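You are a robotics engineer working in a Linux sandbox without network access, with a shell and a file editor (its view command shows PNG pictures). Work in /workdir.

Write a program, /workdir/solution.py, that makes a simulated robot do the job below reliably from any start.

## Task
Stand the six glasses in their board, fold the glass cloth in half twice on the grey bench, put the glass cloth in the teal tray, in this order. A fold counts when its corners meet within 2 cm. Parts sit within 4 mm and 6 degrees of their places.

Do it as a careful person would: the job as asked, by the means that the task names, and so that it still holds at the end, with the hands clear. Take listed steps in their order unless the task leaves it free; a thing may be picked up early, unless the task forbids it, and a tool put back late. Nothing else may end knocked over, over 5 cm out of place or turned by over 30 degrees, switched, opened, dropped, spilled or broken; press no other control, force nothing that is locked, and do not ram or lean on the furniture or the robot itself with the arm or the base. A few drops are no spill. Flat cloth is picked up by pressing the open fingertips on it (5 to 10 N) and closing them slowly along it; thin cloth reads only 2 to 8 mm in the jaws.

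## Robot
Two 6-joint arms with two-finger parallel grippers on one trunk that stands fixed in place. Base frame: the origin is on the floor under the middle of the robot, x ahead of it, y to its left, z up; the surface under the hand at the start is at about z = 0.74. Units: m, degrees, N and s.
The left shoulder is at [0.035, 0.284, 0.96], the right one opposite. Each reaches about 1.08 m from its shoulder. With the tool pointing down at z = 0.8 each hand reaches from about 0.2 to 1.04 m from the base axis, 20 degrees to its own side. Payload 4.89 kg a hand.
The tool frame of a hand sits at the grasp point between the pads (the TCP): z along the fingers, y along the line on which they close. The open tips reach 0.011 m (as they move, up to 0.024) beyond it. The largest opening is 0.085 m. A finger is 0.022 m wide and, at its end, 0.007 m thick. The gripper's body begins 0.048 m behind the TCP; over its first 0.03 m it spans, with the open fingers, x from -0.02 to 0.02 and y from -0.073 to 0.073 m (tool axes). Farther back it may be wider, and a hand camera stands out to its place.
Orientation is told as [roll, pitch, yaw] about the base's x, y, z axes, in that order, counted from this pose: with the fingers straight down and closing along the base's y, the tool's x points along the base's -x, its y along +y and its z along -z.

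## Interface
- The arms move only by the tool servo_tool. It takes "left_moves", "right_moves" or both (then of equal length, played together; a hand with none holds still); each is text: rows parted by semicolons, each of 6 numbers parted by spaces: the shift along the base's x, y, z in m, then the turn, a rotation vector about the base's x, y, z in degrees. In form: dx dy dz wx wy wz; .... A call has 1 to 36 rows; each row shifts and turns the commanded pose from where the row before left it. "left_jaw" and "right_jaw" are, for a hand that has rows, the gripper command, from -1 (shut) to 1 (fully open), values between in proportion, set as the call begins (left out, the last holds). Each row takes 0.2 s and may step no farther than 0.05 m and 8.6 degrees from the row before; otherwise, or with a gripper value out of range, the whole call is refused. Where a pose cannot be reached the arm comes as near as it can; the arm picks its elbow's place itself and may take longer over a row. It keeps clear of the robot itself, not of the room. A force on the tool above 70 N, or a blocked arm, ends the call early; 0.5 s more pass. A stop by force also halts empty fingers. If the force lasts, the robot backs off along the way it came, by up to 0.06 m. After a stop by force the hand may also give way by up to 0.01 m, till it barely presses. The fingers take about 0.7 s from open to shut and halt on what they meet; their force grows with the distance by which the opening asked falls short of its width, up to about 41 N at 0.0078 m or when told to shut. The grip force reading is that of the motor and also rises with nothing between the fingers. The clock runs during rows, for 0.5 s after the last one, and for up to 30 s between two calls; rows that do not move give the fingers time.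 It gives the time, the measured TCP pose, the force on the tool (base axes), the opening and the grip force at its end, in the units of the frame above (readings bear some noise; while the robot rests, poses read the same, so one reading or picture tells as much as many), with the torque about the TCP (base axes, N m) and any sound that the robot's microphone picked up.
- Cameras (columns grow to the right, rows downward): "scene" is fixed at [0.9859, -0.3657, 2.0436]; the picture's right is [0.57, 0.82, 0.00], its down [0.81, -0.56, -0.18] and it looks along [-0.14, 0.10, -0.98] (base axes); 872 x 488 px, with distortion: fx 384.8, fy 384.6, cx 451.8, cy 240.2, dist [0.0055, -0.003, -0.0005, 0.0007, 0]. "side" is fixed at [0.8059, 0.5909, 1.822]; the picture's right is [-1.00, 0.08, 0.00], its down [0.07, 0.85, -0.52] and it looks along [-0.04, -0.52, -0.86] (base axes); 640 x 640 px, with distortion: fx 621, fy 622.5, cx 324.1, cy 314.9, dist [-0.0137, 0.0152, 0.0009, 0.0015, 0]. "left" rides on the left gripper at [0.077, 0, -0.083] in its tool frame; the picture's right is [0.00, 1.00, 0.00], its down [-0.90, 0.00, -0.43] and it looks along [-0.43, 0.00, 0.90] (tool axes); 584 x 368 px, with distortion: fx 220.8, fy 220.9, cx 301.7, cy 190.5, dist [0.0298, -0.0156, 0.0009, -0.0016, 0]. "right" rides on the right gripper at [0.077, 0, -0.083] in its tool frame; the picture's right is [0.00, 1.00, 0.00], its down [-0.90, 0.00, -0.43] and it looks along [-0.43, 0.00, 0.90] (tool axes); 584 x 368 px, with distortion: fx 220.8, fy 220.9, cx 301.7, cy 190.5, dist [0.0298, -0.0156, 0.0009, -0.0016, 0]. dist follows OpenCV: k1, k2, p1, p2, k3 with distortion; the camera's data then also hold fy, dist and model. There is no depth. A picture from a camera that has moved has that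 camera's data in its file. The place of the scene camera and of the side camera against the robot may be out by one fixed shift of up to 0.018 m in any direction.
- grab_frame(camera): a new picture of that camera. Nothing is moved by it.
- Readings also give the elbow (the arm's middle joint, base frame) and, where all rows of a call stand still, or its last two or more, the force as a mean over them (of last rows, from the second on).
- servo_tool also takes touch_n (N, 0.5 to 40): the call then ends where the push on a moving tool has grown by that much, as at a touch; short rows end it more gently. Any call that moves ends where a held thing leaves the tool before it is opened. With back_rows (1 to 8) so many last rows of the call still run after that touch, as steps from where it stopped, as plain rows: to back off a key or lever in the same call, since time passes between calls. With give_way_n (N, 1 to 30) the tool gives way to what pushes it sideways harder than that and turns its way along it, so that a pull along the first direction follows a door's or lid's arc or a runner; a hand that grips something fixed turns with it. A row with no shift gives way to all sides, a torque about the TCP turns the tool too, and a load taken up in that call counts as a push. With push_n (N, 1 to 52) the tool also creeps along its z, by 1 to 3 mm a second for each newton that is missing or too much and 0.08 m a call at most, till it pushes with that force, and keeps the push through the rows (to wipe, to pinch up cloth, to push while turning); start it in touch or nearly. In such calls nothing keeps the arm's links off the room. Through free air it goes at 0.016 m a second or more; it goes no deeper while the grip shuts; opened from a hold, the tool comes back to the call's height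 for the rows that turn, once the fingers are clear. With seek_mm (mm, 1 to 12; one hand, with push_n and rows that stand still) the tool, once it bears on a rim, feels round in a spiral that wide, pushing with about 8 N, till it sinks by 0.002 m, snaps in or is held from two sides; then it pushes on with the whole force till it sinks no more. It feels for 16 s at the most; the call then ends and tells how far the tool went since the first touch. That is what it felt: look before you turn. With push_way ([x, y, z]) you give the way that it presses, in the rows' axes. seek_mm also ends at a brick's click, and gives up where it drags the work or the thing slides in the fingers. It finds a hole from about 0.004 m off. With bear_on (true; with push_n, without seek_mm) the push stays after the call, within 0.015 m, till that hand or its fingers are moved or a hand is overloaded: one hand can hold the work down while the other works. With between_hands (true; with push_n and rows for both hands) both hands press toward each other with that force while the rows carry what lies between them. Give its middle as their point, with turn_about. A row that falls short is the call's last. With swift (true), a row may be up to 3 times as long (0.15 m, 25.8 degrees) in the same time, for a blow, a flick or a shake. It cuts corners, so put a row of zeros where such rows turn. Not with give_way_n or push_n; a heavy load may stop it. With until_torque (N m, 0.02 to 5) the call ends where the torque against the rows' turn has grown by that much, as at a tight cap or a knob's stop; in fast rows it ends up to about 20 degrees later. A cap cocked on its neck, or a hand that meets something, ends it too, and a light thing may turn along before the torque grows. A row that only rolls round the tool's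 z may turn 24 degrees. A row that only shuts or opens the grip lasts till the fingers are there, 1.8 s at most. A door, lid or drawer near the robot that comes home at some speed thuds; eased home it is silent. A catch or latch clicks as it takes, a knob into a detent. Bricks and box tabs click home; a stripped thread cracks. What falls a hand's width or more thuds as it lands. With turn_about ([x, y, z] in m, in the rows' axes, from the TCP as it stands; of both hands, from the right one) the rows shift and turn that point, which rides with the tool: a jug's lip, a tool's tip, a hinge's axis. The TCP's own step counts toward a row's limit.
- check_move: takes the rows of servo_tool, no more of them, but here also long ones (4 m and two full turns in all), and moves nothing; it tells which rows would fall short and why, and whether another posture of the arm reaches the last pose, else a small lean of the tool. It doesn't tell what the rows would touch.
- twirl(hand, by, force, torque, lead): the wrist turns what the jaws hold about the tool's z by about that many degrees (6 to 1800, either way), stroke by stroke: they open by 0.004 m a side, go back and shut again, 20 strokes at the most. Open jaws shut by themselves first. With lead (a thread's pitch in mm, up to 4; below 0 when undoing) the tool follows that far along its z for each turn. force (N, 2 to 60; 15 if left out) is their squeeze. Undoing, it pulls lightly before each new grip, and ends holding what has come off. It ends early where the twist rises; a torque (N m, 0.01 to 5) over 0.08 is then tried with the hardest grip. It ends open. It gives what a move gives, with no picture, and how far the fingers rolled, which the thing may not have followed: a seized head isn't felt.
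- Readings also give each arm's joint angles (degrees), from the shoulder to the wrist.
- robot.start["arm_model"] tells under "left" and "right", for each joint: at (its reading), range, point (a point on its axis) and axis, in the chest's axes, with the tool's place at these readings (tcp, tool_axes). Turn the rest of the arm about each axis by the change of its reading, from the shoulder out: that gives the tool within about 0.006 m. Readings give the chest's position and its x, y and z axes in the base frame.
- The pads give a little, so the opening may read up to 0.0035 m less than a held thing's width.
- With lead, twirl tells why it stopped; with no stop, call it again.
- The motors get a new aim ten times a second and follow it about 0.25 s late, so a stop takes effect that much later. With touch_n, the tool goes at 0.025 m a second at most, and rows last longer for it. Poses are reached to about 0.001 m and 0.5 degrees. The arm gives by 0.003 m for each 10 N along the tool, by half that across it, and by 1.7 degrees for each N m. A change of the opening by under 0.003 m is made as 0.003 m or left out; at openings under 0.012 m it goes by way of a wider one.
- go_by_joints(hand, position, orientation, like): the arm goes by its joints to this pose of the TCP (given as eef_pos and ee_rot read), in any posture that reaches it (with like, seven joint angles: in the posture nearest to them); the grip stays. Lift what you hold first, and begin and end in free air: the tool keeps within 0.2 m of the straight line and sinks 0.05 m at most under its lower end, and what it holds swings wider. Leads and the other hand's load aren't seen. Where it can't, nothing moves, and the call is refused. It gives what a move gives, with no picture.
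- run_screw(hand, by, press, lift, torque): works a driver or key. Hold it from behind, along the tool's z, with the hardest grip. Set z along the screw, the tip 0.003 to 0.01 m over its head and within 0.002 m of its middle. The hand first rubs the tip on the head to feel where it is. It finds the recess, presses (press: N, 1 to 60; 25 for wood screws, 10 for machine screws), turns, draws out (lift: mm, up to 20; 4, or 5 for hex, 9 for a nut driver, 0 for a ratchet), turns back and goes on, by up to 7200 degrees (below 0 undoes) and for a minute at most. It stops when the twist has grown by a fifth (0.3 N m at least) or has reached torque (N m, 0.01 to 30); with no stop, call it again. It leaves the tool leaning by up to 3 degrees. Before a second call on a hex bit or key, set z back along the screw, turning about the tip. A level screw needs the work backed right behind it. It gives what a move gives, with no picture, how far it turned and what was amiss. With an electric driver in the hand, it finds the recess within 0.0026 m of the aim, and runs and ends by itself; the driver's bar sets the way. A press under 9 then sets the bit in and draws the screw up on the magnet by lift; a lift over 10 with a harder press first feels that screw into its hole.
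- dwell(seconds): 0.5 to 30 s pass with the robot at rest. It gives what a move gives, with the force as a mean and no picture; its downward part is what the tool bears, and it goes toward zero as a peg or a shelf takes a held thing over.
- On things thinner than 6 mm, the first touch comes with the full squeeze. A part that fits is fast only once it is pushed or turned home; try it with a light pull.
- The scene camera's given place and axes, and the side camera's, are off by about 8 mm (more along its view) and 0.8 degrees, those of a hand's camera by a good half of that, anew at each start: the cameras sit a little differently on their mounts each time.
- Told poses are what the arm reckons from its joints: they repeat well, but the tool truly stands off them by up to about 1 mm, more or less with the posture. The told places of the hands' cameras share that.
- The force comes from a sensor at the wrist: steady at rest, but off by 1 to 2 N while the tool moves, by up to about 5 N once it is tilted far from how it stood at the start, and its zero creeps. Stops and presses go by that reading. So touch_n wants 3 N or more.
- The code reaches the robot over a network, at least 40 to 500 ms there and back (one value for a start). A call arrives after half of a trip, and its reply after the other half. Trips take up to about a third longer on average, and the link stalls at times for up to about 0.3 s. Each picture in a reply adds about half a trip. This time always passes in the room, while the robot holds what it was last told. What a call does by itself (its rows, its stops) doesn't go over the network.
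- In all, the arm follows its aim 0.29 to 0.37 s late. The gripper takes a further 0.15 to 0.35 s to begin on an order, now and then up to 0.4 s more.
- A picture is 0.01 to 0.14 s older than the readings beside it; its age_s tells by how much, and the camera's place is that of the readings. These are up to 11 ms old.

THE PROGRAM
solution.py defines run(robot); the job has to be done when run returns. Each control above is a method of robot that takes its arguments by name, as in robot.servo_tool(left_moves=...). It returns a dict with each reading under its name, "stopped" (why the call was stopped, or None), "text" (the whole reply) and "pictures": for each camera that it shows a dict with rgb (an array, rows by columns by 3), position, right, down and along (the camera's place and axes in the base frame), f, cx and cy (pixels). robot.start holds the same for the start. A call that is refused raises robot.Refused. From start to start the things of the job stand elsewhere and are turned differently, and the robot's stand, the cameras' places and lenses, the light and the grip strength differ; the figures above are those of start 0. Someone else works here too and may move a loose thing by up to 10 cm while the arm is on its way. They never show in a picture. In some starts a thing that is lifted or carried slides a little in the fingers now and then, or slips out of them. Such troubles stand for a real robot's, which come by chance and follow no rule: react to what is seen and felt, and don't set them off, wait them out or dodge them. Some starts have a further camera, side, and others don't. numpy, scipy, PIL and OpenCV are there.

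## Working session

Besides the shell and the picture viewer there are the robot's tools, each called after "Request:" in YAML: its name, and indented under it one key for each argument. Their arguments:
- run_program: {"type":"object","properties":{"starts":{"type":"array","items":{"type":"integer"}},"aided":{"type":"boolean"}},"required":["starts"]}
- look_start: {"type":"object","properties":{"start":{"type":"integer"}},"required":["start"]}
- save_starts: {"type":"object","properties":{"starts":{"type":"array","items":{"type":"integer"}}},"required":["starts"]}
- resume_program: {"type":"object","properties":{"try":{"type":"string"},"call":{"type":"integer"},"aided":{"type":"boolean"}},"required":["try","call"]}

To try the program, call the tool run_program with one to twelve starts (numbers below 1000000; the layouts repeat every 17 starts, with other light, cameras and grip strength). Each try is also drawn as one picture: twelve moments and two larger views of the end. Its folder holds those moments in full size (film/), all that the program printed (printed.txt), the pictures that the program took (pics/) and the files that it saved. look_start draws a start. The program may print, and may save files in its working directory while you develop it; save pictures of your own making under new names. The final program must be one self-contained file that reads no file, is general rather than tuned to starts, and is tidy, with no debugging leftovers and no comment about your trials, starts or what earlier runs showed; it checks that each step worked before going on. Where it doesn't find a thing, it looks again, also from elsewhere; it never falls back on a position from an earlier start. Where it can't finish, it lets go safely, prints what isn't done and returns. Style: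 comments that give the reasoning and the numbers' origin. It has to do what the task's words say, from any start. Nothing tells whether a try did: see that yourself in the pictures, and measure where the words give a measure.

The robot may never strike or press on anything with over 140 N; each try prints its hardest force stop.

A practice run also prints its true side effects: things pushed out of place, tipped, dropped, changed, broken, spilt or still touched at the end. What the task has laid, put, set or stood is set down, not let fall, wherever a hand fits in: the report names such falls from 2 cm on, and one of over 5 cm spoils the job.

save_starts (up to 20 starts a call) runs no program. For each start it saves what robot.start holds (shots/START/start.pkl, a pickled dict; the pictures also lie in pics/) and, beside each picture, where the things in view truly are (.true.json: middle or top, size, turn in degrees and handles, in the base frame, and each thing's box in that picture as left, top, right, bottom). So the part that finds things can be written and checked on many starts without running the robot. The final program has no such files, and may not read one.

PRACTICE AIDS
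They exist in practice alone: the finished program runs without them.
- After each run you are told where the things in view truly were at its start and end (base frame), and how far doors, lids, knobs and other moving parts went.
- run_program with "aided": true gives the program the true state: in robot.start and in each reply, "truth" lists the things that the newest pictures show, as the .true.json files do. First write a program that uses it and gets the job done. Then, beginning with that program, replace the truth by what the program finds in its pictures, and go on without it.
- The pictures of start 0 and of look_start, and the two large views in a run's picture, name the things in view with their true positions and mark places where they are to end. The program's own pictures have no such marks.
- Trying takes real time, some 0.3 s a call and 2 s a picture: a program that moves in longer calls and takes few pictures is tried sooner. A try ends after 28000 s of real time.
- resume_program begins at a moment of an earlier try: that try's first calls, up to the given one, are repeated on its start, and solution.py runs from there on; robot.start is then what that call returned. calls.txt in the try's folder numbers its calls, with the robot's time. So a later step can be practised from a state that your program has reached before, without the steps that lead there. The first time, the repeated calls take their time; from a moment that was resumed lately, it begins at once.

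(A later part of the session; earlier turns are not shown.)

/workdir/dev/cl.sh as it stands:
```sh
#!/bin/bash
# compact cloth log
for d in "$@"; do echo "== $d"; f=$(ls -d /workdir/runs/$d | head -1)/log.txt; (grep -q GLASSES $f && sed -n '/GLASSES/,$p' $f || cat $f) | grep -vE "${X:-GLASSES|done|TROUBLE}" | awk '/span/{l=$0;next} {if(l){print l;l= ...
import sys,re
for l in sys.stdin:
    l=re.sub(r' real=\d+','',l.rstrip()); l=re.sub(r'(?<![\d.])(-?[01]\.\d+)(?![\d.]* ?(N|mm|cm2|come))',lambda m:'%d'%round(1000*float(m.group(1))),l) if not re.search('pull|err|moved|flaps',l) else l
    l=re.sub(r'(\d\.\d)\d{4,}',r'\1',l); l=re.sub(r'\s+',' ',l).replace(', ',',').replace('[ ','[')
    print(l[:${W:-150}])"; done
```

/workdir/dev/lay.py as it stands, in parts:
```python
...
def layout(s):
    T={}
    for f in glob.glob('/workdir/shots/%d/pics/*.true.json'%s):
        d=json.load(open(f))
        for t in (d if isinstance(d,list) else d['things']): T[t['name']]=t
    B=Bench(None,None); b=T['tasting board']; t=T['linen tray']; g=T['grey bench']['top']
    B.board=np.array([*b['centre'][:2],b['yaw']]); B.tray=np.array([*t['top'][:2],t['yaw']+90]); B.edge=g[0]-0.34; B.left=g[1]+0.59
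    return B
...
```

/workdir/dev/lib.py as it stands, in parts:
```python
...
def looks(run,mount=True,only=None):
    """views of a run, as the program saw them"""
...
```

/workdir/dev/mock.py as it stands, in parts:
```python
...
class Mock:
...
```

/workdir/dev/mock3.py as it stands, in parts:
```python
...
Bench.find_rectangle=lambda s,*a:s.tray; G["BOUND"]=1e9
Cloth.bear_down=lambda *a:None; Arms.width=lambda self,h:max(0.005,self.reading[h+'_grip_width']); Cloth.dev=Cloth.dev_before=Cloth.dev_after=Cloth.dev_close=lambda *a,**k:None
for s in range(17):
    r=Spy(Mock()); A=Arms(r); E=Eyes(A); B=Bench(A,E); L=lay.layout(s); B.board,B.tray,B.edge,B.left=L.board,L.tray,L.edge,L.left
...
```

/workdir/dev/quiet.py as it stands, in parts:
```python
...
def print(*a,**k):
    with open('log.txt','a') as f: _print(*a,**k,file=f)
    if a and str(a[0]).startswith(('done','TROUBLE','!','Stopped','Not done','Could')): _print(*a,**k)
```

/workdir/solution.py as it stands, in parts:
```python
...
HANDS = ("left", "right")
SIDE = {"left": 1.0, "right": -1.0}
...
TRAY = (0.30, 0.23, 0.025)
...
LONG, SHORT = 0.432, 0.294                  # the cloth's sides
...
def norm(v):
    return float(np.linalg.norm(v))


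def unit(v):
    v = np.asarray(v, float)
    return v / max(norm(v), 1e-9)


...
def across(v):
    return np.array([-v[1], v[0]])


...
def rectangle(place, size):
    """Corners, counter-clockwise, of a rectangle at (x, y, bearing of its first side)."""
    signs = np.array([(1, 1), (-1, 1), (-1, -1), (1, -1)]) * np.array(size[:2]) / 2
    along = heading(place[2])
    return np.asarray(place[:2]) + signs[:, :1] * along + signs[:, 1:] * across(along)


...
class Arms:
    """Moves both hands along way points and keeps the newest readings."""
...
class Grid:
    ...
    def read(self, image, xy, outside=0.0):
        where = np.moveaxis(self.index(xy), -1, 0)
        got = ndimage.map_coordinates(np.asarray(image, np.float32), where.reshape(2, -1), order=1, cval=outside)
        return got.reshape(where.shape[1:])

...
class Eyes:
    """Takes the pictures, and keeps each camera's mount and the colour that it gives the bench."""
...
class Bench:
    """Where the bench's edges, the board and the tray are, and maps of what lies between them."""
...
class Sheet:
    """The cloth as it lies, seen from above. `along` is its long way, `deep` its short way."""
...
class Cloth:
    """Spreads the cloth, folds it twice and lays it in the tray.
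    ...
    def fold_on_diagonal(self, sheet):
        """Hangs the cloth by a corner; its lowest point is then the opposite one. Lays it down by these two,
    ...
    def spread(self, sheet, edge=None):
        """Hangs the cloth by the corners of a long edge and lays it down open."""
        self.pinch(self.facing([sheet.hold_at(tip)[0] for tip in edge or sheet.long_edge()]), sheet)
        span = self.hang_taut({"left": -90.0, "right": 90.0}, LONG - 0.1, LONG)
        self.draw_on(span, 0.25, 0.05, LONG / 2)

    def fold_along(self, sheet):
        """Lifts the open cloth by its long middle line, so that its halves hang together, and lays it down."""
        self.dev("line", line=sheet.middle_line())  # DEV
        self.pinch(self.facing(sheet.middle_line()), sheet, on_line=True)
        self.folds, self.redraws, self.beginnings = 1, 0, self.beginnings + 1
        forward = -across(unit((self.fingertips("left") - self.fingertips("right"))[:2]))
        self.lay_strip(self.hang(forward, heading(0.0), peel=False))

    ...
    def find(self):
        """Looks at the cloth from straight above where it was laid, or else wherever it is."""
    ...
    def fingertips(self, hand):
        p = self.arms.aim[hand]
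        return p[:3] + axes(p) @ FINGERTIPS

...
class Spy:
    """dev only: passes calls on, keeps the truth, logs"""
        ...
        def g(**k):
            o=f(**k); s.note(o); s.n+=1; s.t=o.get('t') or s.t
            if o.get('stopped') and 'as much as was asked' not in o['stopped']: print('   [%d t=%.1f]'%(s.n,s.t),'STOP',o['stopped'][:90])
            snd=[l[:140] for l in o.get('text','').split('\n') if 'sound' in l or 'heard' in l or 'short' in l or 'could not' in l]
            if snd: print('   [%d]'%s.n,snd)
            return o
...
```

View /workdir/runs/063_start91/film.png

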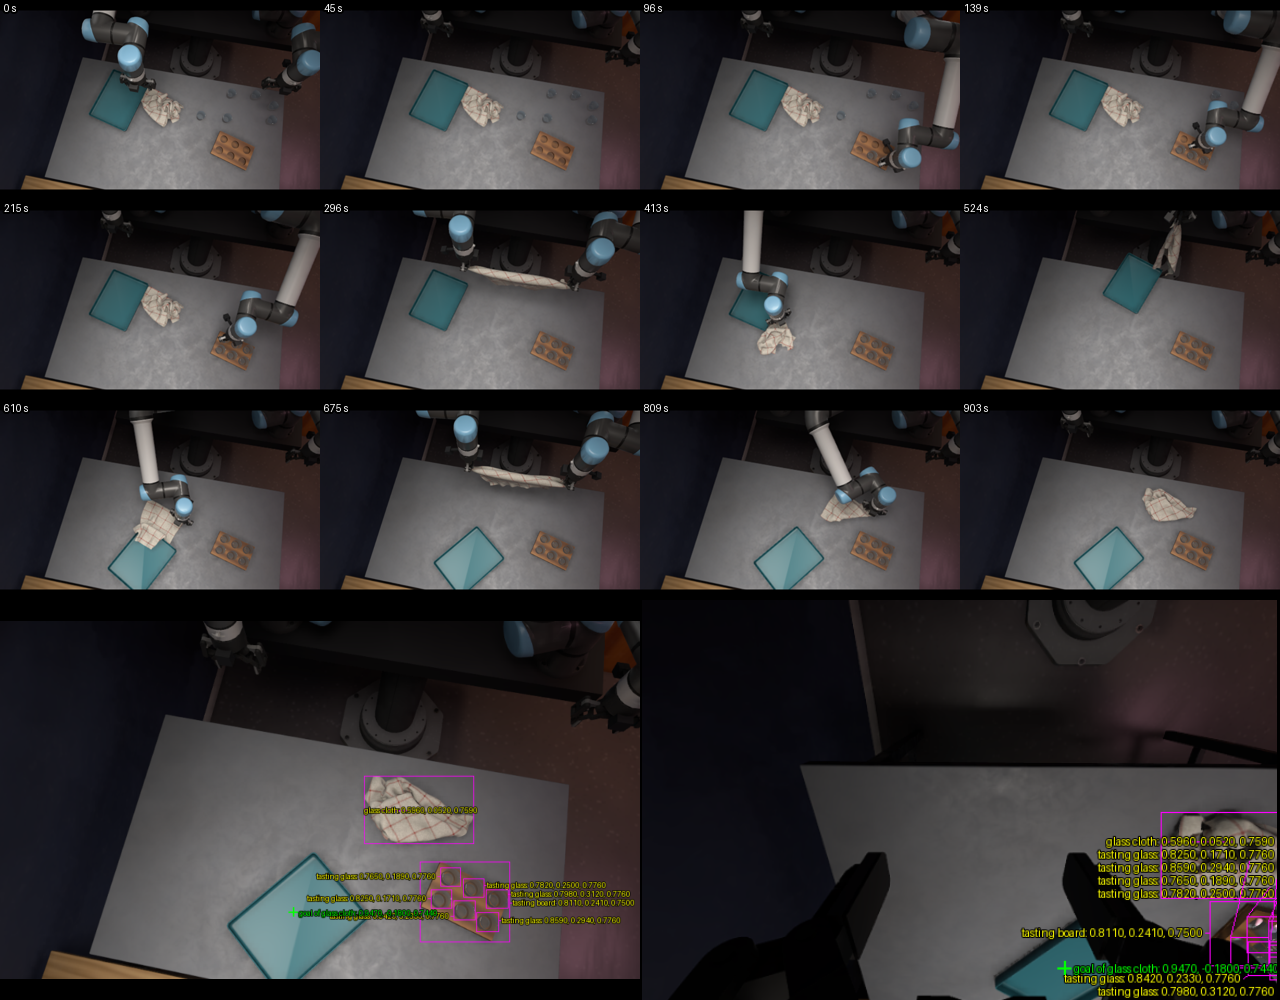

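```bash
cd /workdir && python3 - <<'E'
import json
last=None
for l in open('runs/063_start91/looks.jsonl'):
    d=json.loads(l)
    for t in d['truth']:
        if t['name']=='linen tray':
            k=(t['top'][:2],t['yaw'])
            if k!=last: print(d['n'],round(d['t']),k); last=k
E
export X='GLASSES|done|TROUBLE|moved\?|flat\?|pinch'; W=125 bash dev/cl.sh 063_start91 | head -42
```

```text
2 2 ([0.651, -0.414], -103.0)
163 270 ([0.65, -0.415], -103.0)
294 536 ([0.495, -0.137], -110.0)
314 583 ([0.941, -0.197], 62.0)
321 601 ([0.948, -0.214], 62.0)
337 638 ([0.947, -0.18], 51.0)
== 063_start91
 tray [0 1 53] 992
[150 t=240] found [[635,-50,754],[726,-95,742],[684,-134,787],[541,-268,749]] open 260 top 805
 corner [567 -255 ] 73
[161 t=266] tail [[598,-122,741],[532,-72,743],[850,-230,741],[853,-279,943]] open 350 top 970
 tail [532 -75] 100 length 364
 span 0.452 pull 1.5
[179 t=296] taut [[534,96,857],[549,220,1047],[550,-115,880],[542,-261,1052]] open 170 top 1080
 lane y 80 inside 50 room 6 slant 0
 [181 t=302.2] STOP stopped in row 13 (right hand): the held thing left the tool; the commanded pose is now th
!mishap stopped in row 13 (right hand): the held thing left the tool
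 lane y 20 inside 60 room 56 slant 0
[196 t=331] found [[610,73,741],[586,204,741],[571,-5,741],[608,-28,741]] open 280 top 792
 corner [612 -58] -4
[213 t=370] tail [[923,-266,752],[717,-263,744],[810,-171,741],[850,-250,837]] open 140 top 974
 tail [720 -264] 58 length 128
[222 t=392] partly [[919,-262,741],[718,-266,746],[825,-173,742],[899,-208,742]] open 200 top 799
[225 t=394] found [[919,-262,741],[718,-266,746],[825,-173,742],[899,-208,742]] open 200 top 799
 corner [750 -266] 39
[243 t=439] tail [[809,-178,742],[871,-273,955],[579,-273,742],[492,-128,741]] open 360 top 967
 tail [493 -127] 100 length 378
 span 0.481 pull 2.0
[263 t=471] taut [[535,-105,858],[561,-285,1062],[519,105,933],[541,237,1056]] open 230 top 1086
 lane y 70 inside 50 room 8 slant 0
 [265 t=477.9] STOP stopped in row 14 (left hand): the held thing left the tool; the commanded pose is now the
!mishap stopped in row 14 (left hand): the held thing left the tool;
[274 t=491] found [[529,-281,767],[509,-357,746],[516,-272,741],[555,-79,741]] open 210 top 821
 corner [574 -106] -13
[292 t=532] tail [[652,-91,754],[616,-38,741],[904,-241,811],[868,-273,942]] open 320 top 979
 tail [624 -24] 94 length 323
[301 t=553] found [[653,-91,754],[616,-38,741],[906,-225,741],[859,-284,759]] open 380 top 785
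 corner [633 -50] -18
[312 t=580] tail [[819,-223,963],[860,-264,958],[633,-256,759],[675,-64,747]] open 360 top 997
 tail [693 -25] 97 length 279
[321 t=601] partly [[806,-248,755],[848,-277,755],[617,-253,753],[675,-63,747]] open 390 top 796
[324 t=604] found [[806,-248,755],[848,-277,755],[617,-253,753],[675,-63,747]] open 390 top 796
 corner [704 -54] -22
[335 t=634] tail [[586,-143,741],[542,-101,741],[868,-247,768],[870,-289,916]] open 300 top 975
 tail [544 -97] 93 length 343
 span 0.417 pull 2.3
[358 t=675] taut [[532,147,889],[537,227,1050],[573,-137,915],[549,-257,1020]] open 210 top 1086
 lane y 110 inside 50 room 9 slant 0
```

```bash
cd /workdir && cat > dev/mock4.py <<'E'
"""dev: the whole cloth chain on the stand-in, with a heap, a tail and so on as plain shapes"""
exec(open('/workdir/dev/mock3.py').read().split('for s in range(17)')[0])
for s in (1,8,15):
    r=Spy(Mock()); A=Arms(r); E=Eyes(A); B=Bench(A,E); L=lay.layout(s); B.board,B.tray,B.edge,B.left=L.board,L.tray,L.edge,L.left
    C=Cloth(A,E,B); shape=[rectangle((B.edge+0.2,-0.05,20),(0.16,0.2))]
    def force(h): return np.array([0,-SIDE[h]*3.0*(norm(C.fingertips('left')-C.fingertips('right'))>taut[0]),0.0])
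    A.force=force; taut=[0.46]
    dt=C.draw_tail
    def draw_tail(sheet,b):
        end=np.array([B.edge+0.41,rectangle(B.tray,TRAY)[:,1].max()+0.01]); w=unit(np.array([-0.46,0.27]))
        shape[0]=np.array([end+0.35*w,end+0.25*w+0.1*across(w),end+0.1*w,end+0.25*w-0.1*across(w)]); return dt(sheet,b)
    C.draw_tail=draw_tail
    C.dev=lambda tag,*a,**k: tag in('taut','drawn','over','laid') and print(s,tag,C.holding,C.fingertips('left').round(3),C.fingertips('right').round(3))
    Sheet.top_flap=lambda s:None
    C.fold_on_diagonal(C.find()); print(C.holding,[round(A.reading[h+'_grip_width'],3) for h in HANDS])
    taut[0]=0.38; m=np.array([B.edge+0.18,0.09]); shape[0]=rectangle((*m,90),(LONG,SHORT)); C.laid_at=None; C.spread(C.find()); C.laid_at=None
    C.fold_along(C.find()); print(C.holding)
E
python3 dev/mock4.py 0; python3 dev/mock3.py 0 | grep -c laid; python3 -c "
import runpy; g=runpy.run_path('/workdir/solution.py'); print(g['PITCHES'],g['PINCH_PITCHES'])"
```

```text
1 taut ['right', 'left'] [0.56  0.212 1.07 ] [ 0.56  -0.252  1.07 ]
1 drawn ['right', 'left'] [0.7   0.199 0.748] [ 0.7   -0.259  0.748]
[] [0.085, 0.085]
1 taut ['left', 'right'] [0.56  0.172 1.07 ] [ 0.56  -0.212  1.07 ]
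1 drawn ['left', 'right'] [0.74  0.179 0.748] [ 0.74  -0.199  0.748]
1 drawn ['left', 'right'] [0.582 0.442 0.753] [0.582 0.066 0.753]
[]
8 taut ['right', 'left'] [0.71  0.212 1.07 ] [ 0.71  -0.252  1.07 ]
8 drawn ['right', 'left'] [0.85  0.329 0.748] [ 0.85  -0.129  0.748]
[] [0.085, 0.085]
8 taut ['left', 'right'] [0.71  0.172 1.07 ] [ 0.71  -0.212  1.07 ]
8 drawn ['left', 'right'] [0.89  0.249 0.748] [ 0.89  -0.129  0.748]
8 drawn ['left', 'right'] [0.732 0.543 0.753] [0.732 0.165 0.753]
[]
15 taut ['right', 'left'] [0.71  0.212 1.07 ] [ 0.71  -0.252  1.07 ]
15 drawn ['right', 'left'] [0.85  0.409 0.748] [ 0.85  -0.049  0.748]
[] [0.085, 0.085]
15 taut ['left', 'right'] [0.71  0.172 1.07 ] [ 0.71  -0.212  1.07 ]
15 drawn ['left', 'right'] [0.89  0.409 0.748] [0.89  0.031 0.748]
15 drawn ['left', 'right'] [0.732 0.642 0.753] [0.732 0.266 0.753]
[]
17
(0, -8, -16, 16, 24, 32, 40, 46, 50) (0, -8, 8, -16, 16, -24, 24)
```

Request:
run_program:
  starts: [86,88,89,90,91,93,94,96,98,99,100,101]
  aided: true

```text
start 86: the program ran to its end; ended at 616 s after 318 calls; force stops 0; side effects: none; picture: runs/064_start86/film.png
truly, at the start (base frame, m): tasting board middle [0.835, 0.023, 0.75], turned -95.0 degrees; tasting glass middle [0.5, 0.268, 0.77], turned -143.0 degrees; tasting glass middle [0.587, 0.037, 0.77], turned 98.0 degrees; tasting glass middle [0.764, 0.247, 0.77], turned 125.0 degrees; tasting glass middle [0.544, 0.368, 0.77], turned 25.0 degrees; tasting glass middle [0.661, 0.151, 0.77], turned 177.0 degrees; tasting glass middle [0.784, 0.344, 0.77], turned 136.0 degrees; glass cloth middle [0.636, -0.231, 0.761], its own corners [[0.627, -0.133, 0.755], [0.708, -0.169, 0.742], [0.681, -0.213, 0.808], [0.557, -0.341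, 0.741]], 24% lying open; grey bench top [0.78, -0.15, 0.74], turned -90.0 degrees; linen tray top [0.743, -0.47, 0.744], turned -89.0 degrees; teal tray middle [0.743, -0.47, 0.752], turned -89.0 degrees
truly, at the end (base frame, m): tasting board middle [0.835, 0.023, 0.75], turned -95.0 degrees; tasting glass middle [0.804, 0.025, 0.776], turned -143.0 degrees; tasting glass middle [0.798, -0.038, 0.776], turned 99.0 degrees; tasting glass middle [0.868, 0.019, 0.776], turned 125.0 degrees; tasting glass middle [0.809, 0.089, 0.776], turned 25.0 degrees; tasting glass middle [0.862, -0.044, 0.776], turned 177.0 degrees; tasting glass middle [0.873, 0.083, 0.776], turned 135.0 degrees; glass cloth middle [0.734, -0.473, 0.748], its own corners [[0.629, -0.403, 0.755], [0.624, -0.413, 0.752], [0.627, -0.413, 0.75], [0.626, -0.412, 0.745]], 26% lying open; grey bench top [0.78, -0.15, 0.74], turned -90.0 degrees; linen tray top [0.743, -0.47, 0.744], turned -89.0 degrees
!mishap there is no room to take the crease
done 318 615.5

start 88: the program ran to its end; ended at 871 s after 417 calls; force stops 0; side effects: none; picture: runs/064_start88/film.png
truly, at the start (base frame, m): tasting board middle [0.916, 0.388, 0.75], turned 165.0 degrees; tasting glass middle [0.629, 0.261, 0.77], turned -47.0 degrees; tasting glass middle [0.908, 0.244, 0.77], turned 74.0 degrees; tasting glass middle [0.832, 0.11, 0.77], turned -156.0 degrees; tasting glass middle [0.706, 0.118, 0.77], turned -37.0 degrees; tasting glass middle [0.707, 0.328, 0.77], turned 107.0 degrees; tasting glass middle [0.69, 0.443, 0.77], turned 165.0 degrees; glass cloth middle [0.832, -0.083, 0.76], its own corners [[0.799, 0.018, 0.756], [0.896, -0.015, 0.742], [0.862, -0.078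, 0.783], [0.759, -0.196, 0.742]], 27% lying open; grey bench top [0.88, -0.05, 0.74], turned -90.0 degrees; linen tray top [0.854, -0.368, 0.744], turned -69.0 degrees; teal tray middle [0.854, -0.368, 0.752], turned -69.0 degrees
truly, at the end (base frame, m): tasting board middle [0.916, 0.388, 0.75], turned 165.0 degrees; tasting glass middle [0.863, 0.436, 0.776], turned -47.0 degrees; tasting glass middle [0.986, 0.404, 0.776], turned 74.0 degrees; tasting glass middle [0.909, 0.358, 0.776], turned -156.0 degrees; tasting glass middle [0.847, 0.373, 0.776], turned -37.0 degrees; tasting glass middle [0.97, 0.341, 0.776], turned 107.0 degrees; tasting glass middle [0.924, 0.419, 0.776], turned 165.0 degrees; glass cloth middle [0.742, 0.023, 0.744], its own corners [[0.756, 0.284, 0.75], [0.652, 0.132, 0.741], [0.802, -0.233, 0.755], [0.579, -0.086, 0.742]], 60% lying open; grey bench top [0.88, -0.05, 0.74], turned -90.0 degrees; linen tray top [0.854, -0.368, 0.744], turned -69.0 degrees
Stopped: out of dev time
Not done: fold the cloth twice and lay it in the tray; see that the glasses still stand in the board
done 417 871.2

start 89: the program ran to its end; ended at 1000 s after 514 calls; force stops 0; side effects: none; picture: runs/064_start89/film.png
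truly, at the start (base frame, m): tasting board middle [0.838, 0.305, 0.75], turned -98.0 degrees; tasting glass middle [0.586, 0.304, 0.77], turned 46.0 degrees; tasting glass middle [0.591, 0.197, 0.77], turned -105.0 degrees; tasting glass middle [0.646, 0.047, 0.77], turned -151.0 degrees; tasting glass middle [0.681, 0.407, 0.77], turned 93.0 degrees; tasting glass middle [0.683, 0.308, 0.77], turned -146.0 degrees; tasting glass middle [0.69, 0.129, 0.77], turned 54.0 degrees; glass cloth middle [0.743, -0.121, 0.761], its own corners [[0.756, -0.017, 0.757], [0.821, -0.086, 0.742], [0.796, -0.139, 0.777], [0.582, -0.183, 0.742]], 27% lying open; grey bench top [0.88, -0.05, 0.74], turned -90.0 degrees; linen tray top [0.81, -0.441, 0.744], turned -73.0 degrees; teal tray middle [0.81, -0.441, 0.752], turned -73.0 degrees
truly, at the end (base frame, m): tasting board middle [0.838, 0.305, 0.75], turned -98.0 degrees; tasting glass middle [0.807, 0.31, 0.776], turned 46.0 degrees; tasting glass middle [0.799, 0.247, 0.776], turned -105.0 degrees; tasting glass middle [0.817, 0.373, 0.776], turned -151.0 degrees; tasting glass middle [0.879, 0.363, 0.776], turned 93.0 degrees; tasting glass middle [0.87, 0.3, 0.776], turned -147.0 degrees; tasting glass middle [0.861, 0.238, 0.776], turned 54.0 degrees; glass cloth middle [0.698, 0.271, 0.744], its own corners [[0.732, 0.528, 0.741], [0.569, 0.399, 0.741], [0.749, 0.014, 0.741], [0.549, 0.147, 0.741]], 56% lying open; grey bench top [0.88, -0.05, 0.74], turned -90.0 degrees; linen tray top [0.81, -0.441, 0.744], turned -73.0 degrees
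Stopped: out of dev time
Not done: fold the cloth twice and lay it in the tray; see that the glasses still stand in the board
done 514 1000.2

start 90: the program ran to its end; ended at 852 s after 403 calls; force stops 0; side effects: none; picture: runs/064_start90/film.png
truly, at the start (base frame, m): tasting board middle [0.835, 0.333, 0.75], turned -116.0 degrees; tasting glass middle [0.576, 0.397, 0.77], turned -102.0 degrees; tasting glass middle [0.811, 0.048, 0.77], turned 12.0 degrees; tasting glass middle [0.544, 0.223, 0.77], turned 3.0 degrees; tasting glass middle [0.559, 0.308, 0.77], turned -167.0 degrees; tasting glass middle [0.663, 0.265, 0.77], turned 31.0 degrees; tasting glass middle [0.637, 0.118, 0.77], turned 179.0 degrees; glass cloth middle [0.748, -0.069, 0.761], its own corners [[0.79, 0.032, 0.752], [0.822, -0.057, 0.742], [0.776, -0.072, 0.796], [0.632, -0.12, 0.741]], 24% lying open; grey bench top [0.83, -0.1, 0.74], turned -90.0 degrees; linen tray top [0.813, -0.443, 0.744], turned -93.0 degrees
truly, at the end (base frame, m): tasting board middle [0.835, 0.333, 0.75], turned -116.0 degrees; tasting glass middle [0.836, 0.404, 0.776], turned -102.0 degrees; tasting glass middle [0.864, 0.318, 0.776], turned 12.0 degrees; tasting glass middle [0.779, 0.29, 0.776], turned 3.0 degrees; tasting glass middle [0.807, 0.347, 0.776], turned -167.0 degrees; tasting glass middle [0.893, 0.376, 0.776], turned 31.0 degrees; tasting glass middle [0.836, 0.262, 0.776], turned 178.0 degrees; glass cloth middle [0.565, 0.306, 0.741], its own corners [[0.499, 0.521, 0.731], [0.499, 0.522, 0.734], [0.497, 0.091, 0.743], [0.498, 0.09, 0.741]], 51% lying open; grey bench top [0.83, -0.1, 0.74], turned -90.0 degrees; linen tray top [0.813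, -0.443, 0.744], turned -93.0 degrees
!mishap there is no room to take the crease
!mishap there is no room to take the crease
!mishap the cloth has moved
!mishap the cloth has moved
!mishap the cloth has moved
!mishap the cloth has moved
!mishap the cloth has moved
!mishap the cloth has moved
!mishap the cloth has moved
!mishap the cloth has moved
!mishap the cloth has moved
!mishap the cloth has moved
!mishap the cloth has moved
Stopped: out of dev time
Not done: fold the cloth twice and lay it in the tray; see that the glasses still stand in the board
done 403 851.5

start 91: the program ran to its end; ended at 826 s after 568 calls; force stops 0; side effects: none; picture: runs/064_start91/film.png
truly, at the start (base frame, m): tasting board middle [0.811, 0.241, 0.75], turned 75.0 degrees; tasting glass middle [0.653, 0.187, 0.77], turned -9.0 degrees; tasting glass middle [0.509, 0.193, 0.77], turned 164.0 degrees; tasting glass middle [0.494, 0.325, 0.77], turned -158.0 degrees; tasting glass middle [0.538, 0.423, 0.77], turned 93.0 degrees; tasting glass middle [0.619, 0.421, 0.77], turned 130.0 degrees; tasting glass middle [0.665, 0.047, 0.77], turned -128.0 degrees; glass cloth middle [0.655, -0.153, 0.76], its own corners [[0.635, -0.05, 0.754], [0.726, -0.095, 0.742], [0.684, -0.134, 0.787], [0.541, -0.268, 0.749]], 26% lying open; grey bench top [0.78, -0.1, 0.74], turned -90.0 degrees; linen tray top [0.651, -0.414, 0.744], turned -103.0 degrees; teal tray middle [0.651, -0.414, 0.752], turned -103.0 degrees
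truly, at the end (base frame, m): tasting board middle [0.811, 0.241, 0.75], turned 75.0 degrees; tasting glass middle [0.843, 0.233, 0.776], turned -9.0 degrees; tasting glass middle [0.781, 0.25, 0.776], turned 163.0 degrees; tasting glass middle [0.764, 0.189, 0.776], turned -158.0 degrees; tasting glass middle [0.798, 0.311, 0.776], turned 93.0 degrees; tasting glass middle [0.859, 0.294, 0.776], turned 133.0 degrees; tasting glass middle [0.826, 0.171, 0.776], turned -128.0 degrees; glass cloth middle [0.516, 0.304, 0.741], its own corners [[0.45, 0.521, 0.733], [0.45, 0.521, 0.737], [0.448, 0.087, 0.745], [0.448, 0.089, 0.743]], 50% lying open; grey bench top [0.78, -0.1, 0.74], turned -90.0 degrees; linen tray top [0.651, -0.414, 0.744], turned -103.0 degrees; teal tray middle [0.651, -0.414, 0.752], turned -103.0 degrees
!mishap there is no room to take the crease
!mishap there is no room to take the crease
!mishap the cloth has moved
!mishap the cloth has moved
!mishap the cloth has moved
!mishap the cloth has moved
!mishap the cloth has moved
!mishap the cloth has moved
!mishap the cloth has moved
!mishap the cloth has moved
!mishap the cloth has moved
!mishap the cloth has moved
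!mishap the cloth has moved
!mishap the cloth has moved
!mishap the cloth has moved
!mishap the cloth has moved
!mishap the cloth has moved
!mishap the cloth has moved
!mishap the cloth has moved
!mishap the cloth has moved
!mishap the cloth has moved
!mishap the cloth has moved
!mishap the cloth has moved
!mishap the cloth has moved
!mishap the cloth has moved
!mishap the cloth has moved
!mishap the cloth has moved
!mishap the cloth has moved
!mishap the cloth has moved
Stopped: out of dev time
Not done: fold the cloth twice and lay it in the tray; see that the glasses still stand in the board
done 568 826.0

start 93: the program ran to its end; ended at 1131 s after 518 calls; force stops 0; side effects: none; picture: runs/064_start93/film.png
truly, at the start (base frame, m): tasting board middle [1.088, 0.204, 0.75], turned 81.0 degrees; tasting glass middle [0.725, 0.057, 0.77], turned 22.0 degrees; tasting glass middle [0.771, 0.211, 0.77], turned -41.0 degrees; tasting glass middle [0.94, 0.311, 0.77], turned -54.0 degrees; tasting glass middle [0.709, 0.341, 0.77], turned 93.0 degrees; tasting glass middle [0.847, 0.316, 0.77], turned -154.0 degrees; tasting glass middle [0.667, 0.15, 0.77], turned 0.0 degrees; glass cloth middle [0.778, -0.061, 0.76], its own corners [[0.795, 0.048, 0.744], [0.844, -0.031, 0.741], [0.831, -0.075, 0.784], [0.607, -0.096, 0.741]], 26% lying open; grey bench top [0.93, -0.05, 0.74], turned -90.0 degrees; linen tray top [0.819, -0.345, 0.744], turned -91.0 degrees; teal tray middle [0.819, -0.345, 0.752], turned -91.0 degrees
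truly, at the end (base frame, m): tasting board middle [1.056, 0.211, 0.75], turned 82.0 degrees; tasting glass middle [1.024, 0.216, 0.776], turned 22.0 degrees; tasting glass middle [1.089, 0.207, 0.776], turned -41.0 degrees; tasting glass middle [1.08, 0.143, 0.776], turned -55.0 degrees; tasting glass middle [1.034, 0.279, 0.776], turned 93.0 degrees; tasting glass middle [1.098, 0.27, 0.776], turned -153.0 degrees; tasting glass middle [1.016, 0.152, 0.776], turned 0.0 degrees; glass cloth middle [0.984, -0.186, 0.756], its own corners [[1.023, -0.167, 0.748], [0.903, -0.087, 0.751], [0.837, -0.186, 0.741], [0.948, -0.117, 0.766]], 21% lying open; grey bench top [0.93, -0.05, 0.74], turned -90.0 degrees; linen tray top [0.819, -0.345, 0.744], turned -91.0 degrees
!mishap there is no room to take the crease
!mishap there is no room to take the crease
Stopped: out of dev time
Not done: fold the cloth twice and lay it in the tray; see that the glasses still stand in the board
done 518 1130.8

start 94: the program ran to its end; ended at 757 s after 382 calls; force stops 0; side effects: glass cloth on the floor; picture: runs/064_start94/film.png
truly, at the start (base frame, m): tasting board middle [0.954, 0.17, 0.75], turned -10.0 degrees; tasting glass middle [0.629, -0.028, 0.77], turned -60.0 degrees; tasting glass middle [0.565, 0.27, 0.77], turned -62.0 degrees; tasting glass middle [0.796, 0.238, 0.77], turned -148.0 degrees; tasting glass middle [0.644, 0.319, 0.77], turned 99.0 degrees; tasting glass middle [0.625, 0.057, 0.77], turned -147.0 degrees; tasting glass middle [0.765, 0.096, 0.77], turned 74.0 degrees; glass cloth middle [0.71, -0.119, 0.759], its own corners [[0.714, -0.016, 0.759], [0.785, -0.084, 0.742], [0.727, -0.115, 0.787], [0.61,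 -0.21, 0.741]], 26% lying open; grey bench top [0.83, -0.15, 0.74], turned -90.0 degrees; linen tray top [0.798, -0.503, 0.744], turned -67.0 degrees; teal tray middle [0.798, -0.503, 0.752], turned -67.0 degrees
truly, at the end (base frame, m): tasting board middle [0.954, 0.17, 0.75], turned -10.0 degrees; tasting glass middle [0.887, 0.148, 0.776], turned -60.0 degrees; tasting glass middle [0.897, 0.212, 0.776], turned -62.0 degrees; tasting glass middle [1.013, 0.127, 0.776], turned -147.0 degrees; tasting glass middle [0.96, 0.201, 0.776], turned 99.0 degrees; tasting glass middle [0.949, 0.138, 0.776], turned -146.0 degrees; tasting glass middle [1.023, 0.192, 0.776], turned 74.0 degrees; glass cloth middle [0.468, -0.033, 0.019], its own corners [[0.474, -0.015, 0.001], [0.519, 0.024, 0.001], [0.5, -0.001, 0.001], [0.319, -0.113, 0.008]], 29% lying open; grey bench top [0.83, -0.15, 0.74], turned -90.0 degrees; linen tray top [0.798, -0.503, 0.744], turned -67.0 degrees
!mishap there is no room to take the crease
!mishap there is no room to take the crease
!mishap the cloth slipped from the fingers
Stopped: the cloth was not found on the bench
Not done: fold the cloth twice and lay it in the tray; see that the glasses still stand in the board
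done 382 757.2

start 96: the program ran to its end; ended at 873 s after 552 calls; force stops 0; side effects: none; picture: runs/064_start96/film.png
truly, at the start (base frame, m): tasting board middle [0.918, 0.196, 0.75], turned 166.0 degrees; tasting glass middle [0.876, 0.495, 0.77], turned 108.0 degrees; tasting glass middle [0.693, 0.308, 0.77], turned -154.0 degrees; tasting glass middle [0.68, 0.193, 0.77], turned 78.0 degrees; tasting glass middle [0.696, 0.404, 0.77], turned 50.0 degrees; tasting glass middle [0.615, 0.529, 0.77], turned -95.0 degrees; tasting glass middle [0.917, 0.394, 0.77], turned -169.0 degrees; glass cloth middle [0.772, -0.035, 0.761], its own corners [[0.76, 0.072, 0.75], [0.822, 0.009, 0.741], [0.804, -0.022, 0.783], [0.684, -0.133, 0.741]], 24% lying open; grey bench top [0.88, 0.0, 0.74], turned -90.0 degrees; linen tray top [0.749, -0.398, 0.744], turned -99.0 degrees
truly, at the end (base frame, m): tasting board middle [0.918, 0.196, 0.75], turned 166.0 degrees; tasting glass middle [0.988, 0.212, 0.776], turned 107.0 degrees; tasting glass middle [0.926, 0.228, 0.776], turned -153.0 degrees; tasting glass middle [0.91, 0.166, 0.776], turned 78.0 degrees; tasting glass middle [0.848, 0.181, 0.776], turned 51.0 degrees; tasting glass middle [0.863, 0.243, 0.776], turned -95.0 degrees; tasting glass middle [0.973, 0.15, 0.776], turned -169.0 degrees; glass cloth middle [0.616, 0.403, 0.742], its own corners [[0.548, 0.184, 0.743], [0.546, 0.193, 0.741], [0.548, 0.62, 0.732], [0.549, 0.619, 0.745]], 50% lying open; grey bench top [0.88, 0.0, 0.74], turned -90.0 degrees; linen tray top [0.749, -0.398, 0.744], turned -99.0 degrees
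!mishap there is no room to take the crease
!mishap there is no room to take the crease
!mishap the cloth has moved
!mishap the cloth has moved
!mishap the cloth has moved
!mishap the cloth has moved
!mishap the cloth has moved
!mishap the cloth has moved
!mishap the cloth has moved
!mishap the cloth has moved
!mishap the cloth has moved
!mishap the cloth has moved
!mishap the cloth has moved
!mishap the cloth has moved
!mishap the cloth has moved
!mishap the cloth has moved
!mishap the cloth has moved
!mishap the cloth has moved
!mishap the cloth has moved
!mishap the cloth has moved
!mishap the cloth has moved
!mishap the cloth has moved
!mishap the cloth has moved
!mishap the cloth has moved
!mishap the cloth has moved
Stopped: out of dev time
Not done: fold the cloth twice and lay it in the tray; see that the glasses still stand in the board
done 552 872.9

start 98: the program ran to its end; ended at 834 s after 420 calls; force stops 0; side effects: none; picture: runs/064_start98/film.png
truly, at the start (base frame, m): tasting board middle [0.737, 0.31, 0.75], turned -180.0 degrees; tasting glass middle [0.53, 0.127, 0.77], turned 22.0 degrees; tasting glass middle [0.524, 0.303, 0.77], turned 49.0 degrees; tasting glass middle [0.538, 0.222, 0.77], turned -60.0 degrees; tasting glass middle [0.586, 0.404, 0.77], turned -4.0 degrees; tasting glass middle [0.487, 0.446, 0.77], turned 46.0 degrees; tasting glass middle [0.633, 0.189, 0.77], turned 57.0 degrees; glass cloth middle [0.656, 0.014, 0.76], its own corners [[0.661, 0.115, 0.752], [0.726, 0.056, 0.742], [0.669, 0.001, 0.787], [0.541, -0.053, 0.743]], 26% lying open; grey bench top [0.78, 0.0, 0.74], turned -90.0 degrees; linen tray top [0.773, -0.403, 0.744], turned -102.0 degrees; teal tray middle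 [0.773, -0.403, 0.752], turned -102.0 degrees
truly, at the end (base frame, m): tasting board middle [0.737, 0.31, 0.75], turned -180.0 degrees; tasting glass middle [0.674, 0.278, 0.776], turned 22.0 degrees; tasting glass middle [0.737, 0.343, 0.776], turned 49.0 degrees; tasting glass middle [0.738, 0.278, 0.776], turned -60.0 degrees; tasting glass middle [0.801, 0.343, 0.776], turned -4.0 degrees; tasting glass middle [0.674, 0.342, 0.776], turned 46.0 degrees; tasting glass middle [0.801, 0.278, 0.776], turned 56.0 degrees; glass cloth middle [0.515, 0.405, 0.742], its own corners [[0.45, 0.622, 0.734], [0.447, 0.615, 0.73], [0.454, 0.185, 0.741], [0.457, 0.192, 0.743]], 50% lying open; grey bench top [0.78, 0.0, 0.74], turned -90.0 degrees; linen tray top [0.773, -0.403, 0.744], turned -102.0 degrees
!mishap stopped in row 5 (left hand): the held thing left the tool; 
!mishap there is no room to take the crease
!mishap there is no room to take the crease
!mishap the cloth has moved
!mishap the cloth has moved
!mishap the cloth has moved
!mishap the cloth has moved
!mishap the cloth has moved
Stopped: out of dev time
Not done: fold the cloth twice and lay it in the tray; see that the glasses still stand in the board
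done 420 834.4

start 99: the program ran to its end; ended at 832 s after 461 calls; force stops 0; side effects: none; picture: runs/064_start99/film.png
truly, at the start (base frame, m): tasting board middle [0.876, 0.121, 0.75], turned -65.0 degrees; tasting glass middle [0.539, 0.299, 0.77], turned 95.0 degrees; tasting glass middle [0.644, 0.114, 0.77], turned -9.0 degrees; tasting glass middle [0.553, 0.135, 0.77], turned -4.0 degrees; tasting glass middle [0.574, 0.4, 0.77], turned 80.0 degrees; tasting glass middle [0.672, 0.49, 0.77], turned -162.0 degrees; tasting glass middle [0.715, 0.344, 0.77], turned -92.0 degrees; glass cloth middle [0.735, -0.101, 0.76], its own corners [[0.751, 0.002, 0.75], [0.813, -0.078, 0.742], [0.763, -0.105, 0.784], [0.615, -0.157, 0.741]], 25% lying open; grey bench top [0.83, -0.05, 0.74], turned -90.0 degrees; linen tray top [0.805, -0.474, 0.744], turned -93.0 degrees; teal tray middle [0.805, -0.474, 0.752], turned -93.0 degrees
truly, at the end (base frame, m): tasting board middle [0.876, 0.121, 0.75], turned -65.0 degrees; tasting glass middle [0.847, 0.107, 0.776], turned 95.0 degrees; tasting glass middle [0.932, 0.076, 0.776], turned -10.0 degrees; tasting glass middle [0.875, 0.049, 0.776], turned -4.0 degrees; tasting glass middle [0.821, 0.165, 0.776], turned 81.0 degrees; tasting glass middle [0.878, 0.191, 0.776], turned -162.0 degrees; tasting glass middle [0.905, 0.134, 0.776], turned -92.0 degrees; glass cloth middle [0.563, 0.357, 0.742], its own corners [[0.503, 0.572, 0.724], [0.499, 0.57, 0.733], [0.499, 0.14, 0.751], [0.496, 0.145, 0.741]], 50% lying open; grey bench top [0.83, -0.05, 0.74], turned -90.0 degrees; linen tray top [0.805, -0.474, 0.744], turned -93.0 degrees
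!mishap there is no room to take the crease
!mishap there is no room to take the crease
!mishap the cloth has moved
!mishap the cloth has moved
!mishap the cloth has moved
!mishap the cloth has moved
!mishap the cloth has moved
!mishap the cloth has moved
!mishap the cloth has moved
!mishap the cloth has moved
!mishap the cloth has moved
!mishap the cloth has moved
!mishap the cloth has moved
!mishap the cloth has moved
!mishap the cloth has moved
!mishap the cloth has moved
!mishap the cloth has moved
!mishap the cloth has moved
Stopped: out of dev time
Not done: fold the cloth twice and lay it in the tray; see that the glasses still stand in the board
done 461 831.9

start 100: the program ran to its end; ended at 913 s after 404 calls; force stops 0; side effects: none; picture: runs/064_start100/film.png
truly, at the start (base frame, m): tasting board middle [1.043, 0.325, 0.75], turned -11.0 degrees; tasting glass middle [0.814, 0.331, 0.77], turned -97.0 degrees; tasting glass middle [0.658, 0.196, 0.77], turned 71.0 degrees; tasting glass middle [0.811, 0.542, 0.77], turned -35.0 degrees; tasting glass middle [0.723, 0.519, 0.77], turned 46.0 degrees; tasting glass middle [0.86, 0.452, 0.77], turned -24.0 degrees; tasting glass middle [0.705, 0.29, 0.77], turned -51.0 degrees; glass cloth middle [0.78, -0.032, 0.76], its own corners [[0.812, 0.062, 0.747], [0.846, -0.014, 0.741], [0.829, -0.044, 0.756], [0.61, -0.091, 0.741]], 27% lying open; grey bench top [0.93, 0.05, 0.74], turned -90.0 degrees; linen tray top [0.838, -0.274, 0.744], turned -97.0 degrees; teal tray middle [0.838, -0.274, 0.752], turned -97.0 degrees
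truly, at the end (base frame, m): tasting board middle [1.043, 0.325, 0.75], turned -11.0 degrees; tasting glass middle [1.1, 0.28, 0.776], turned -97.0 degrees; tasting glass middle [0.975, 0.306, 0.776], turned 71.0 degrees; tasting glass middle [1.049, 0.356, 0.776], turned -36.0 degrees; tasting glass middle [0.986, 0.368, 0.776], turned 46.0 degrees; tasting glass middle [1.113, 0.344, 0.776], turned -24.0 degrees; tasting glass middle [1.037, 0.294, 0.776], turned -49.0 degrees; glass cloth middle [0.778, 0.222, 0.742], its own corners [[0.64, 0.439, 0.741], [0.862, 0.425, 0.749], [0.859, 0.011, 0.747], [0.648, 0.005, 0.746]], 86% lying open; grey bench top [0.93, 0.05, 0.74], turned -90.0 degrees; linen tray top [0.838, -0.274, 0.744], turned -97.0 degrees
!mishap the hands do not hold the corners that they should
Stopped: out of dev time
Not done: fold the cloth twice and lay it in the tray; see that the glasses still stand in the board
done 404 913.0

start 101: the program ran to its end; ended at 843 s after 372 calls; force stops 0; side effects: none; picture: runs/064_start101/film.png
truly, at the start (base frame, m): tasting board middle [0.9, 0.047, 0.75], turned 78.0 degrees; tasting glass middle [0.579, 0.269, 0.77], turned 174.0 degrees; tasting glass middle [0.638, 0.183, 0.77], turned 113.0 degrees; tasting glass middle [0.689, 0.097, 0.77], turned -173.0 degrees; tasting glass middle [0.887, 0.327, 0.77], turned 121.0 degrees; tasting glass middle [0.767, 0.125, 0.77], turned 70.0 degrees; tasting glass middle [0.651, -0.058, 0.77], turned 99.0 degrees; glass cloth middle [0.686, -0.209, 0.762], its own corners [[0.662, -0.109, 0.753], [0.755, -0.137, 0.742], [0.72, -0.196, 0.793], [0.595, -0.318, 0.741]], 25% lying open; grey bench top [0.88,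 -0.15, 0.74], turned -90.0 degrees; linen tray top [0.724, -0.484, 0.744], turned -90.0 degrees; teal tray middle [0.724, -0.484, 0.752], turned -90.0 degrees
truly, at the end (base frame, m): tasting board middle [0.9, 0.047, 0.75], turned 78.0 degrees; tasting glass middle [0.884, 0.116, 0.776], turned 174.0 degrees; tasting glass middle [0.87, 0.054, 0.776], turned 113.0 degrees; tasting glass middle [0.932, 0.04, 0.776], turned -173.0 degrees; tasting glass middle [0.946, 0.103, 0.776], turned 120.0 degrees; tasting glass middle [0.917, -0.022, 0.776], turned 70.0 degrees; tasting glass middle [0.856, -0.009, 0.776], turned 99.0 degrees; glass cloth middle [0.925, -0.325, 0.754], its own corners [[0.818, -0.266, 0.741], [0.927, -0.351, 0.741], [0.959, -0.388, 0.749], [0.858, -0.221, 0.741]], 21% lying open; grey bench top [0.88, -0.15, 0.74], turned -90.0 degrees; linen tray top [0.724, -0.484, 0.744], turned -90.0 degrees; teal tray middle [0.724, -0.484, 0.752], turned -90.0 degrees
Stopped: out of dev time
Not done: fold the cloth twice and lay it in the tray; see that the glasses still stand in the board
done 372 843.4
```

```bash
cd /workdir; for s in 86 88 89 90 91 93 94 96 98 99 100 101; do echo == $s; grep -A3 "found gaps" runs/064_start$s/log.txt | grep -m1 -B1 -A1 "oversize" | sed 's/ real=[0-9]*//; s/  */ /g; s/\.\([] ]\)/\1/g' | cut -c1-130; grep -m2 "moved? gone [1-9]" runs/064_start$s/log.txt | tr '\n' ' '; done; export X='GLASSES|done|TROUBLE|moved\?|flat\?|pinch|tail|corner|span|lane'; W=150 bash dev/cl.sh 064_start86 | tail -26
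```

```text
== 86
[220 t=426] found gaps [-2 -3 6]@[0.451 0.47 ] [ 3 -6 11]@[0.451 0.041] open 0.5 top 0.756 
 oversize [-16 -16 -13 -12 -10 -8 -6 -4 -4] [ 4 3 6 3 3 3 3 1 -0 -6 -3 1 1 3 -2]
!mishap there is no room to take the crease
== 88
[242 t=485] found gaps [-1 4 3]@[0.547 0.136] [2 4 6]@[0.546 0.569] open 0.5 top 0.751 
 oversize [-8 -8 -8 -7 -5 -2 -1 -0 -1] [ 4 3 2 3 1 0 1 1 -0 1 -2 -2 -0 -0 -5]
 moved? gone 0.0 come 11.8 cm2
== 89
[415 t=786] found gaps [-16 0 3]@[0.55 0.135] [0 2 5]@[0.552 0.566] open 0.5 top 0.76 
 oversize [-12 -10 -5 -7 -7 -8 -5 -5 -7] [ 3 -0 -0 3 3 3 3 1 -0 1 -0 -0 -2 -3 -5]
 moved? gone 0.0 come 70.6 cm2
== 90
[251 t=576] found gaps [0 1 3]@[0.499 0.521] [-1 1 2]@[0.498 0.09 ] open 0.51 top 0.749 
 oversize [-8 -7 -5 -2 17 16 15 -5 -5] [ 4 3 3 3 3 1 1 1 3 2 -0 -0 1 1 -6]
!mishap there is no room to take the crease
  moved? gone 27.6 come 0.0 cm2   moved? gone 27.5 come 0.0 cm2 == 91
[224 t=392] found gaps [0 0 4]@[0.45 0.521] [ 0 -2 2]@[0.448 0.089] open 0.5 top 0.748 
 oversize [-7 -5 -5 -5 17 18 19 -1 -5] [ 4 4 3 3 3 3 1 3 3 1 1 -0 1 1 -5]
!mishap there is no room to take the crease
  moved? gone 3.1 come 0.8 cm2   moved? gone 26.7 come 0.5 cm2 == 93
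[256 t=529] found gaps [-2 3 6]@[0.6 0.57] [ 0 -4 3]@[0.597 0.144] open 0.5 top 0.752 
 oversize [-10 -10 -11 -8 -8 -10 -7 -5 -5] [ 6 4 4 3 1 1 -0 1 3 3 4 3 4 5 -5]
 moved? gone 0.0 come 6.3 cm2
== 94
[287 t=587] found gaps [ 1 10 1]@[0.501 0.456] [-107 -62 19]@[0.533 0.04 ] open 0.49 top 0.768 
 oversize [ -6 -9 -14 -14 17 14 -9 -7 -12] [ 5 3 6 5 5 5 5 1 1 0 2 0 -0 -1 -6]
!mishap there is no room to take the crease
== 96
[256 t=481] found gaps [ 2 -9 2]@[0.548 0.184] [ 1 -1 13]@[0.549 0.619] open 0.5 top 0.749 
 oversize [-5 -5 -5 -5 1 19 2 -2 -4] [ 1 4 3 3 3 3 1 1 -0 -0 1 1 3 6 -3]
!mishap there is no room to take the crease
  moved? gone 22.2 come 0.0 cm2   moved? gone 21.9 come 0.0 cm2 == 98
[340 t=707] found gaps [3 7 4]@[0.45 0.622] [3 7 2]@[0.457 0.192] open 0.5 top 0.755 
 oversize [-7 -6 -5 -2 19 19 19 0 -2] [ 1 3 3 3 3 3 1 1 1 1 -0 -2 -0 3 -8]
!mishap there is no room to take the crease
  moved? gone 25.9 come 9.8 cm2   moved? gone 25.7 come 11.4 cm2 == 99
[249 t=514] found gaps [-4 -2 9]@[0.503 0.572] [ 3 -5 10]@[0.496 0.145] open 0.5 top 0.752 
 oversize [-7 -7 -8 14 14 16 16 -4 -2] [ 4 4 3 3 1 1 -0 -0 1 -0 1 1 1 4 -6]
!mishap there is no room to take the crease
  moved? gone 27.8 come 4.7 cm2   moved? gone 27.6 come 4.0 cm2 == 100
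[225 t=482] found gaps [-1 1 1]@[0.602 0.668] [-1 -2 2]@[0.599 0.241] open 0.5 top 0.749 
 oversize [ -7 -5 -12 -4 -3 5 -4 -5 -5] [ 6 4 1 3 3 3 3 2 1 1 1 1 1 1 -5]
 moved? gone 0.3 come 0.0 cm2
== 101
[247 t=519] found gaps [1 6 4]@[0.549 0.472] [-2 10 2]@[0.55 0.044] open 0.5 top 0.752 
 oversize [-13 -13 -12 -10 5 7 -1 -1 -1] [ 1 3 3 1 1 3 -0 1 1 1 1 3 4 7 -7]
 moved? gone 0.1 come 42.5 cm2
[245 t=464] drawn gaps [0 -4 3]@[453 476] [12 -8 10]@[446 45] open 490 top 765
[250 t=473] found gaps [1 -3 5]@[452 473] [12 -8 10]@[445 46] open 500 top 753
 oversize [-8. -8. -10. -8. -8. -7. -4. -3. -4.] [-2. 4. 3. 3. 3. 3. 1. 3. 1. 1. -0. -0. -0. -2. -9.]
[256 t=485] under gaps [0 -2 5]@[455 471] [12 -8 10]@[445 46] open 500 top 754
 end 2.7 mm,overhang 24 [521 434 757]
[259 t=489] shut gaps [-2 1 16]@[470 468] [12 -8 10]@[445 46] open 490 top 781
[261 t=495] over x[-2 1 7 -6] y[24 -10 -12 -4] z[20 7 -7 -18] 3D 47 2D 37 at [450 50 760] open 250 top 783
[266 t=508] found x[1 1 5 -6] y[0 -3 -2 6] z[11 1 -3 -11] 3D 24 2D 14 at [451 40 752] open 260 top 764
 oversize [6. 4. 5. 8. 4. 4. 4. 1. 4.] [-0. 3. 4. 5. 4. 4. 3. 4. 4. 4. 5. 4. 4. 8. 9.]
 pin ['6.8 N -2.9']
 retaken ['4.1 mm 0.9 N']
[276 t=524] retaken x[-1 2 6 -7] y[-1 -3 -1 6] z[6 3 -1 -9] 3D 18 2D 14 at [450 40 750] open 240 top 766
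[282 t=543] drawn x[1 -1 1 -1] y[4 -2 -2 -1] z[3 2 -1 -6] 3D 10 2D 5 at [461 -82 746] open 250 top 765
[287 t=554] found x[1 -1 1 -1] y[4 -2 -2 -1] z[3 2 -1 -6] 3D 10 2D 5 at [461 -82 746] open 260 top 759
 oversize [1. 2. 1. 1. 1. 1. 2. 1. 1.] [7. 6. 6. 6. 8. 7. 7. 7. 7. 6. 6. 4. 5. 6. 6.]
 tray [0 0 -49] 992
 pin ['6.3 N -3.2']
 retaken ['5.4 mm 0.8 N']
[299 t=572] retaken x[1 -1 1 0] y[3 -2 -1 -1] z[3 2 0 -6] 3D 10 2D 5 at [460 -82 747] open 250 top 765
[305 t=590] laid x[2 -3 0 -1] y[7 -3 -3 -2] z[4 1 -1 -6] 3D 14 2D 11 at [626 -410 750 ] open 250 top 770
[310 t=599] found x[2 -3 0 -1] y[7 -3 -3 -2] z[4 1 -1 -6] 3D 14 2D 11 at [626 -410 750 ] open 260 top 768
 oversize [-2. -2. -0. -0. -1. -1. -1. -1. -0.] [8. 7. 4. 4. 4. 4. 4. 3. 3. 3. 3. 2. 2. 3. 3.]
rectangle 460
 hole 0 230 640 400 hole 1 150 730 1000 hole 2 200 850 400 hole 3 160 1000 2.0 hole 4 250 690 600 hole 5 230 780 2.2 covered 0 share 910

 stock {0,1,2,3,4,5} 0 []
```

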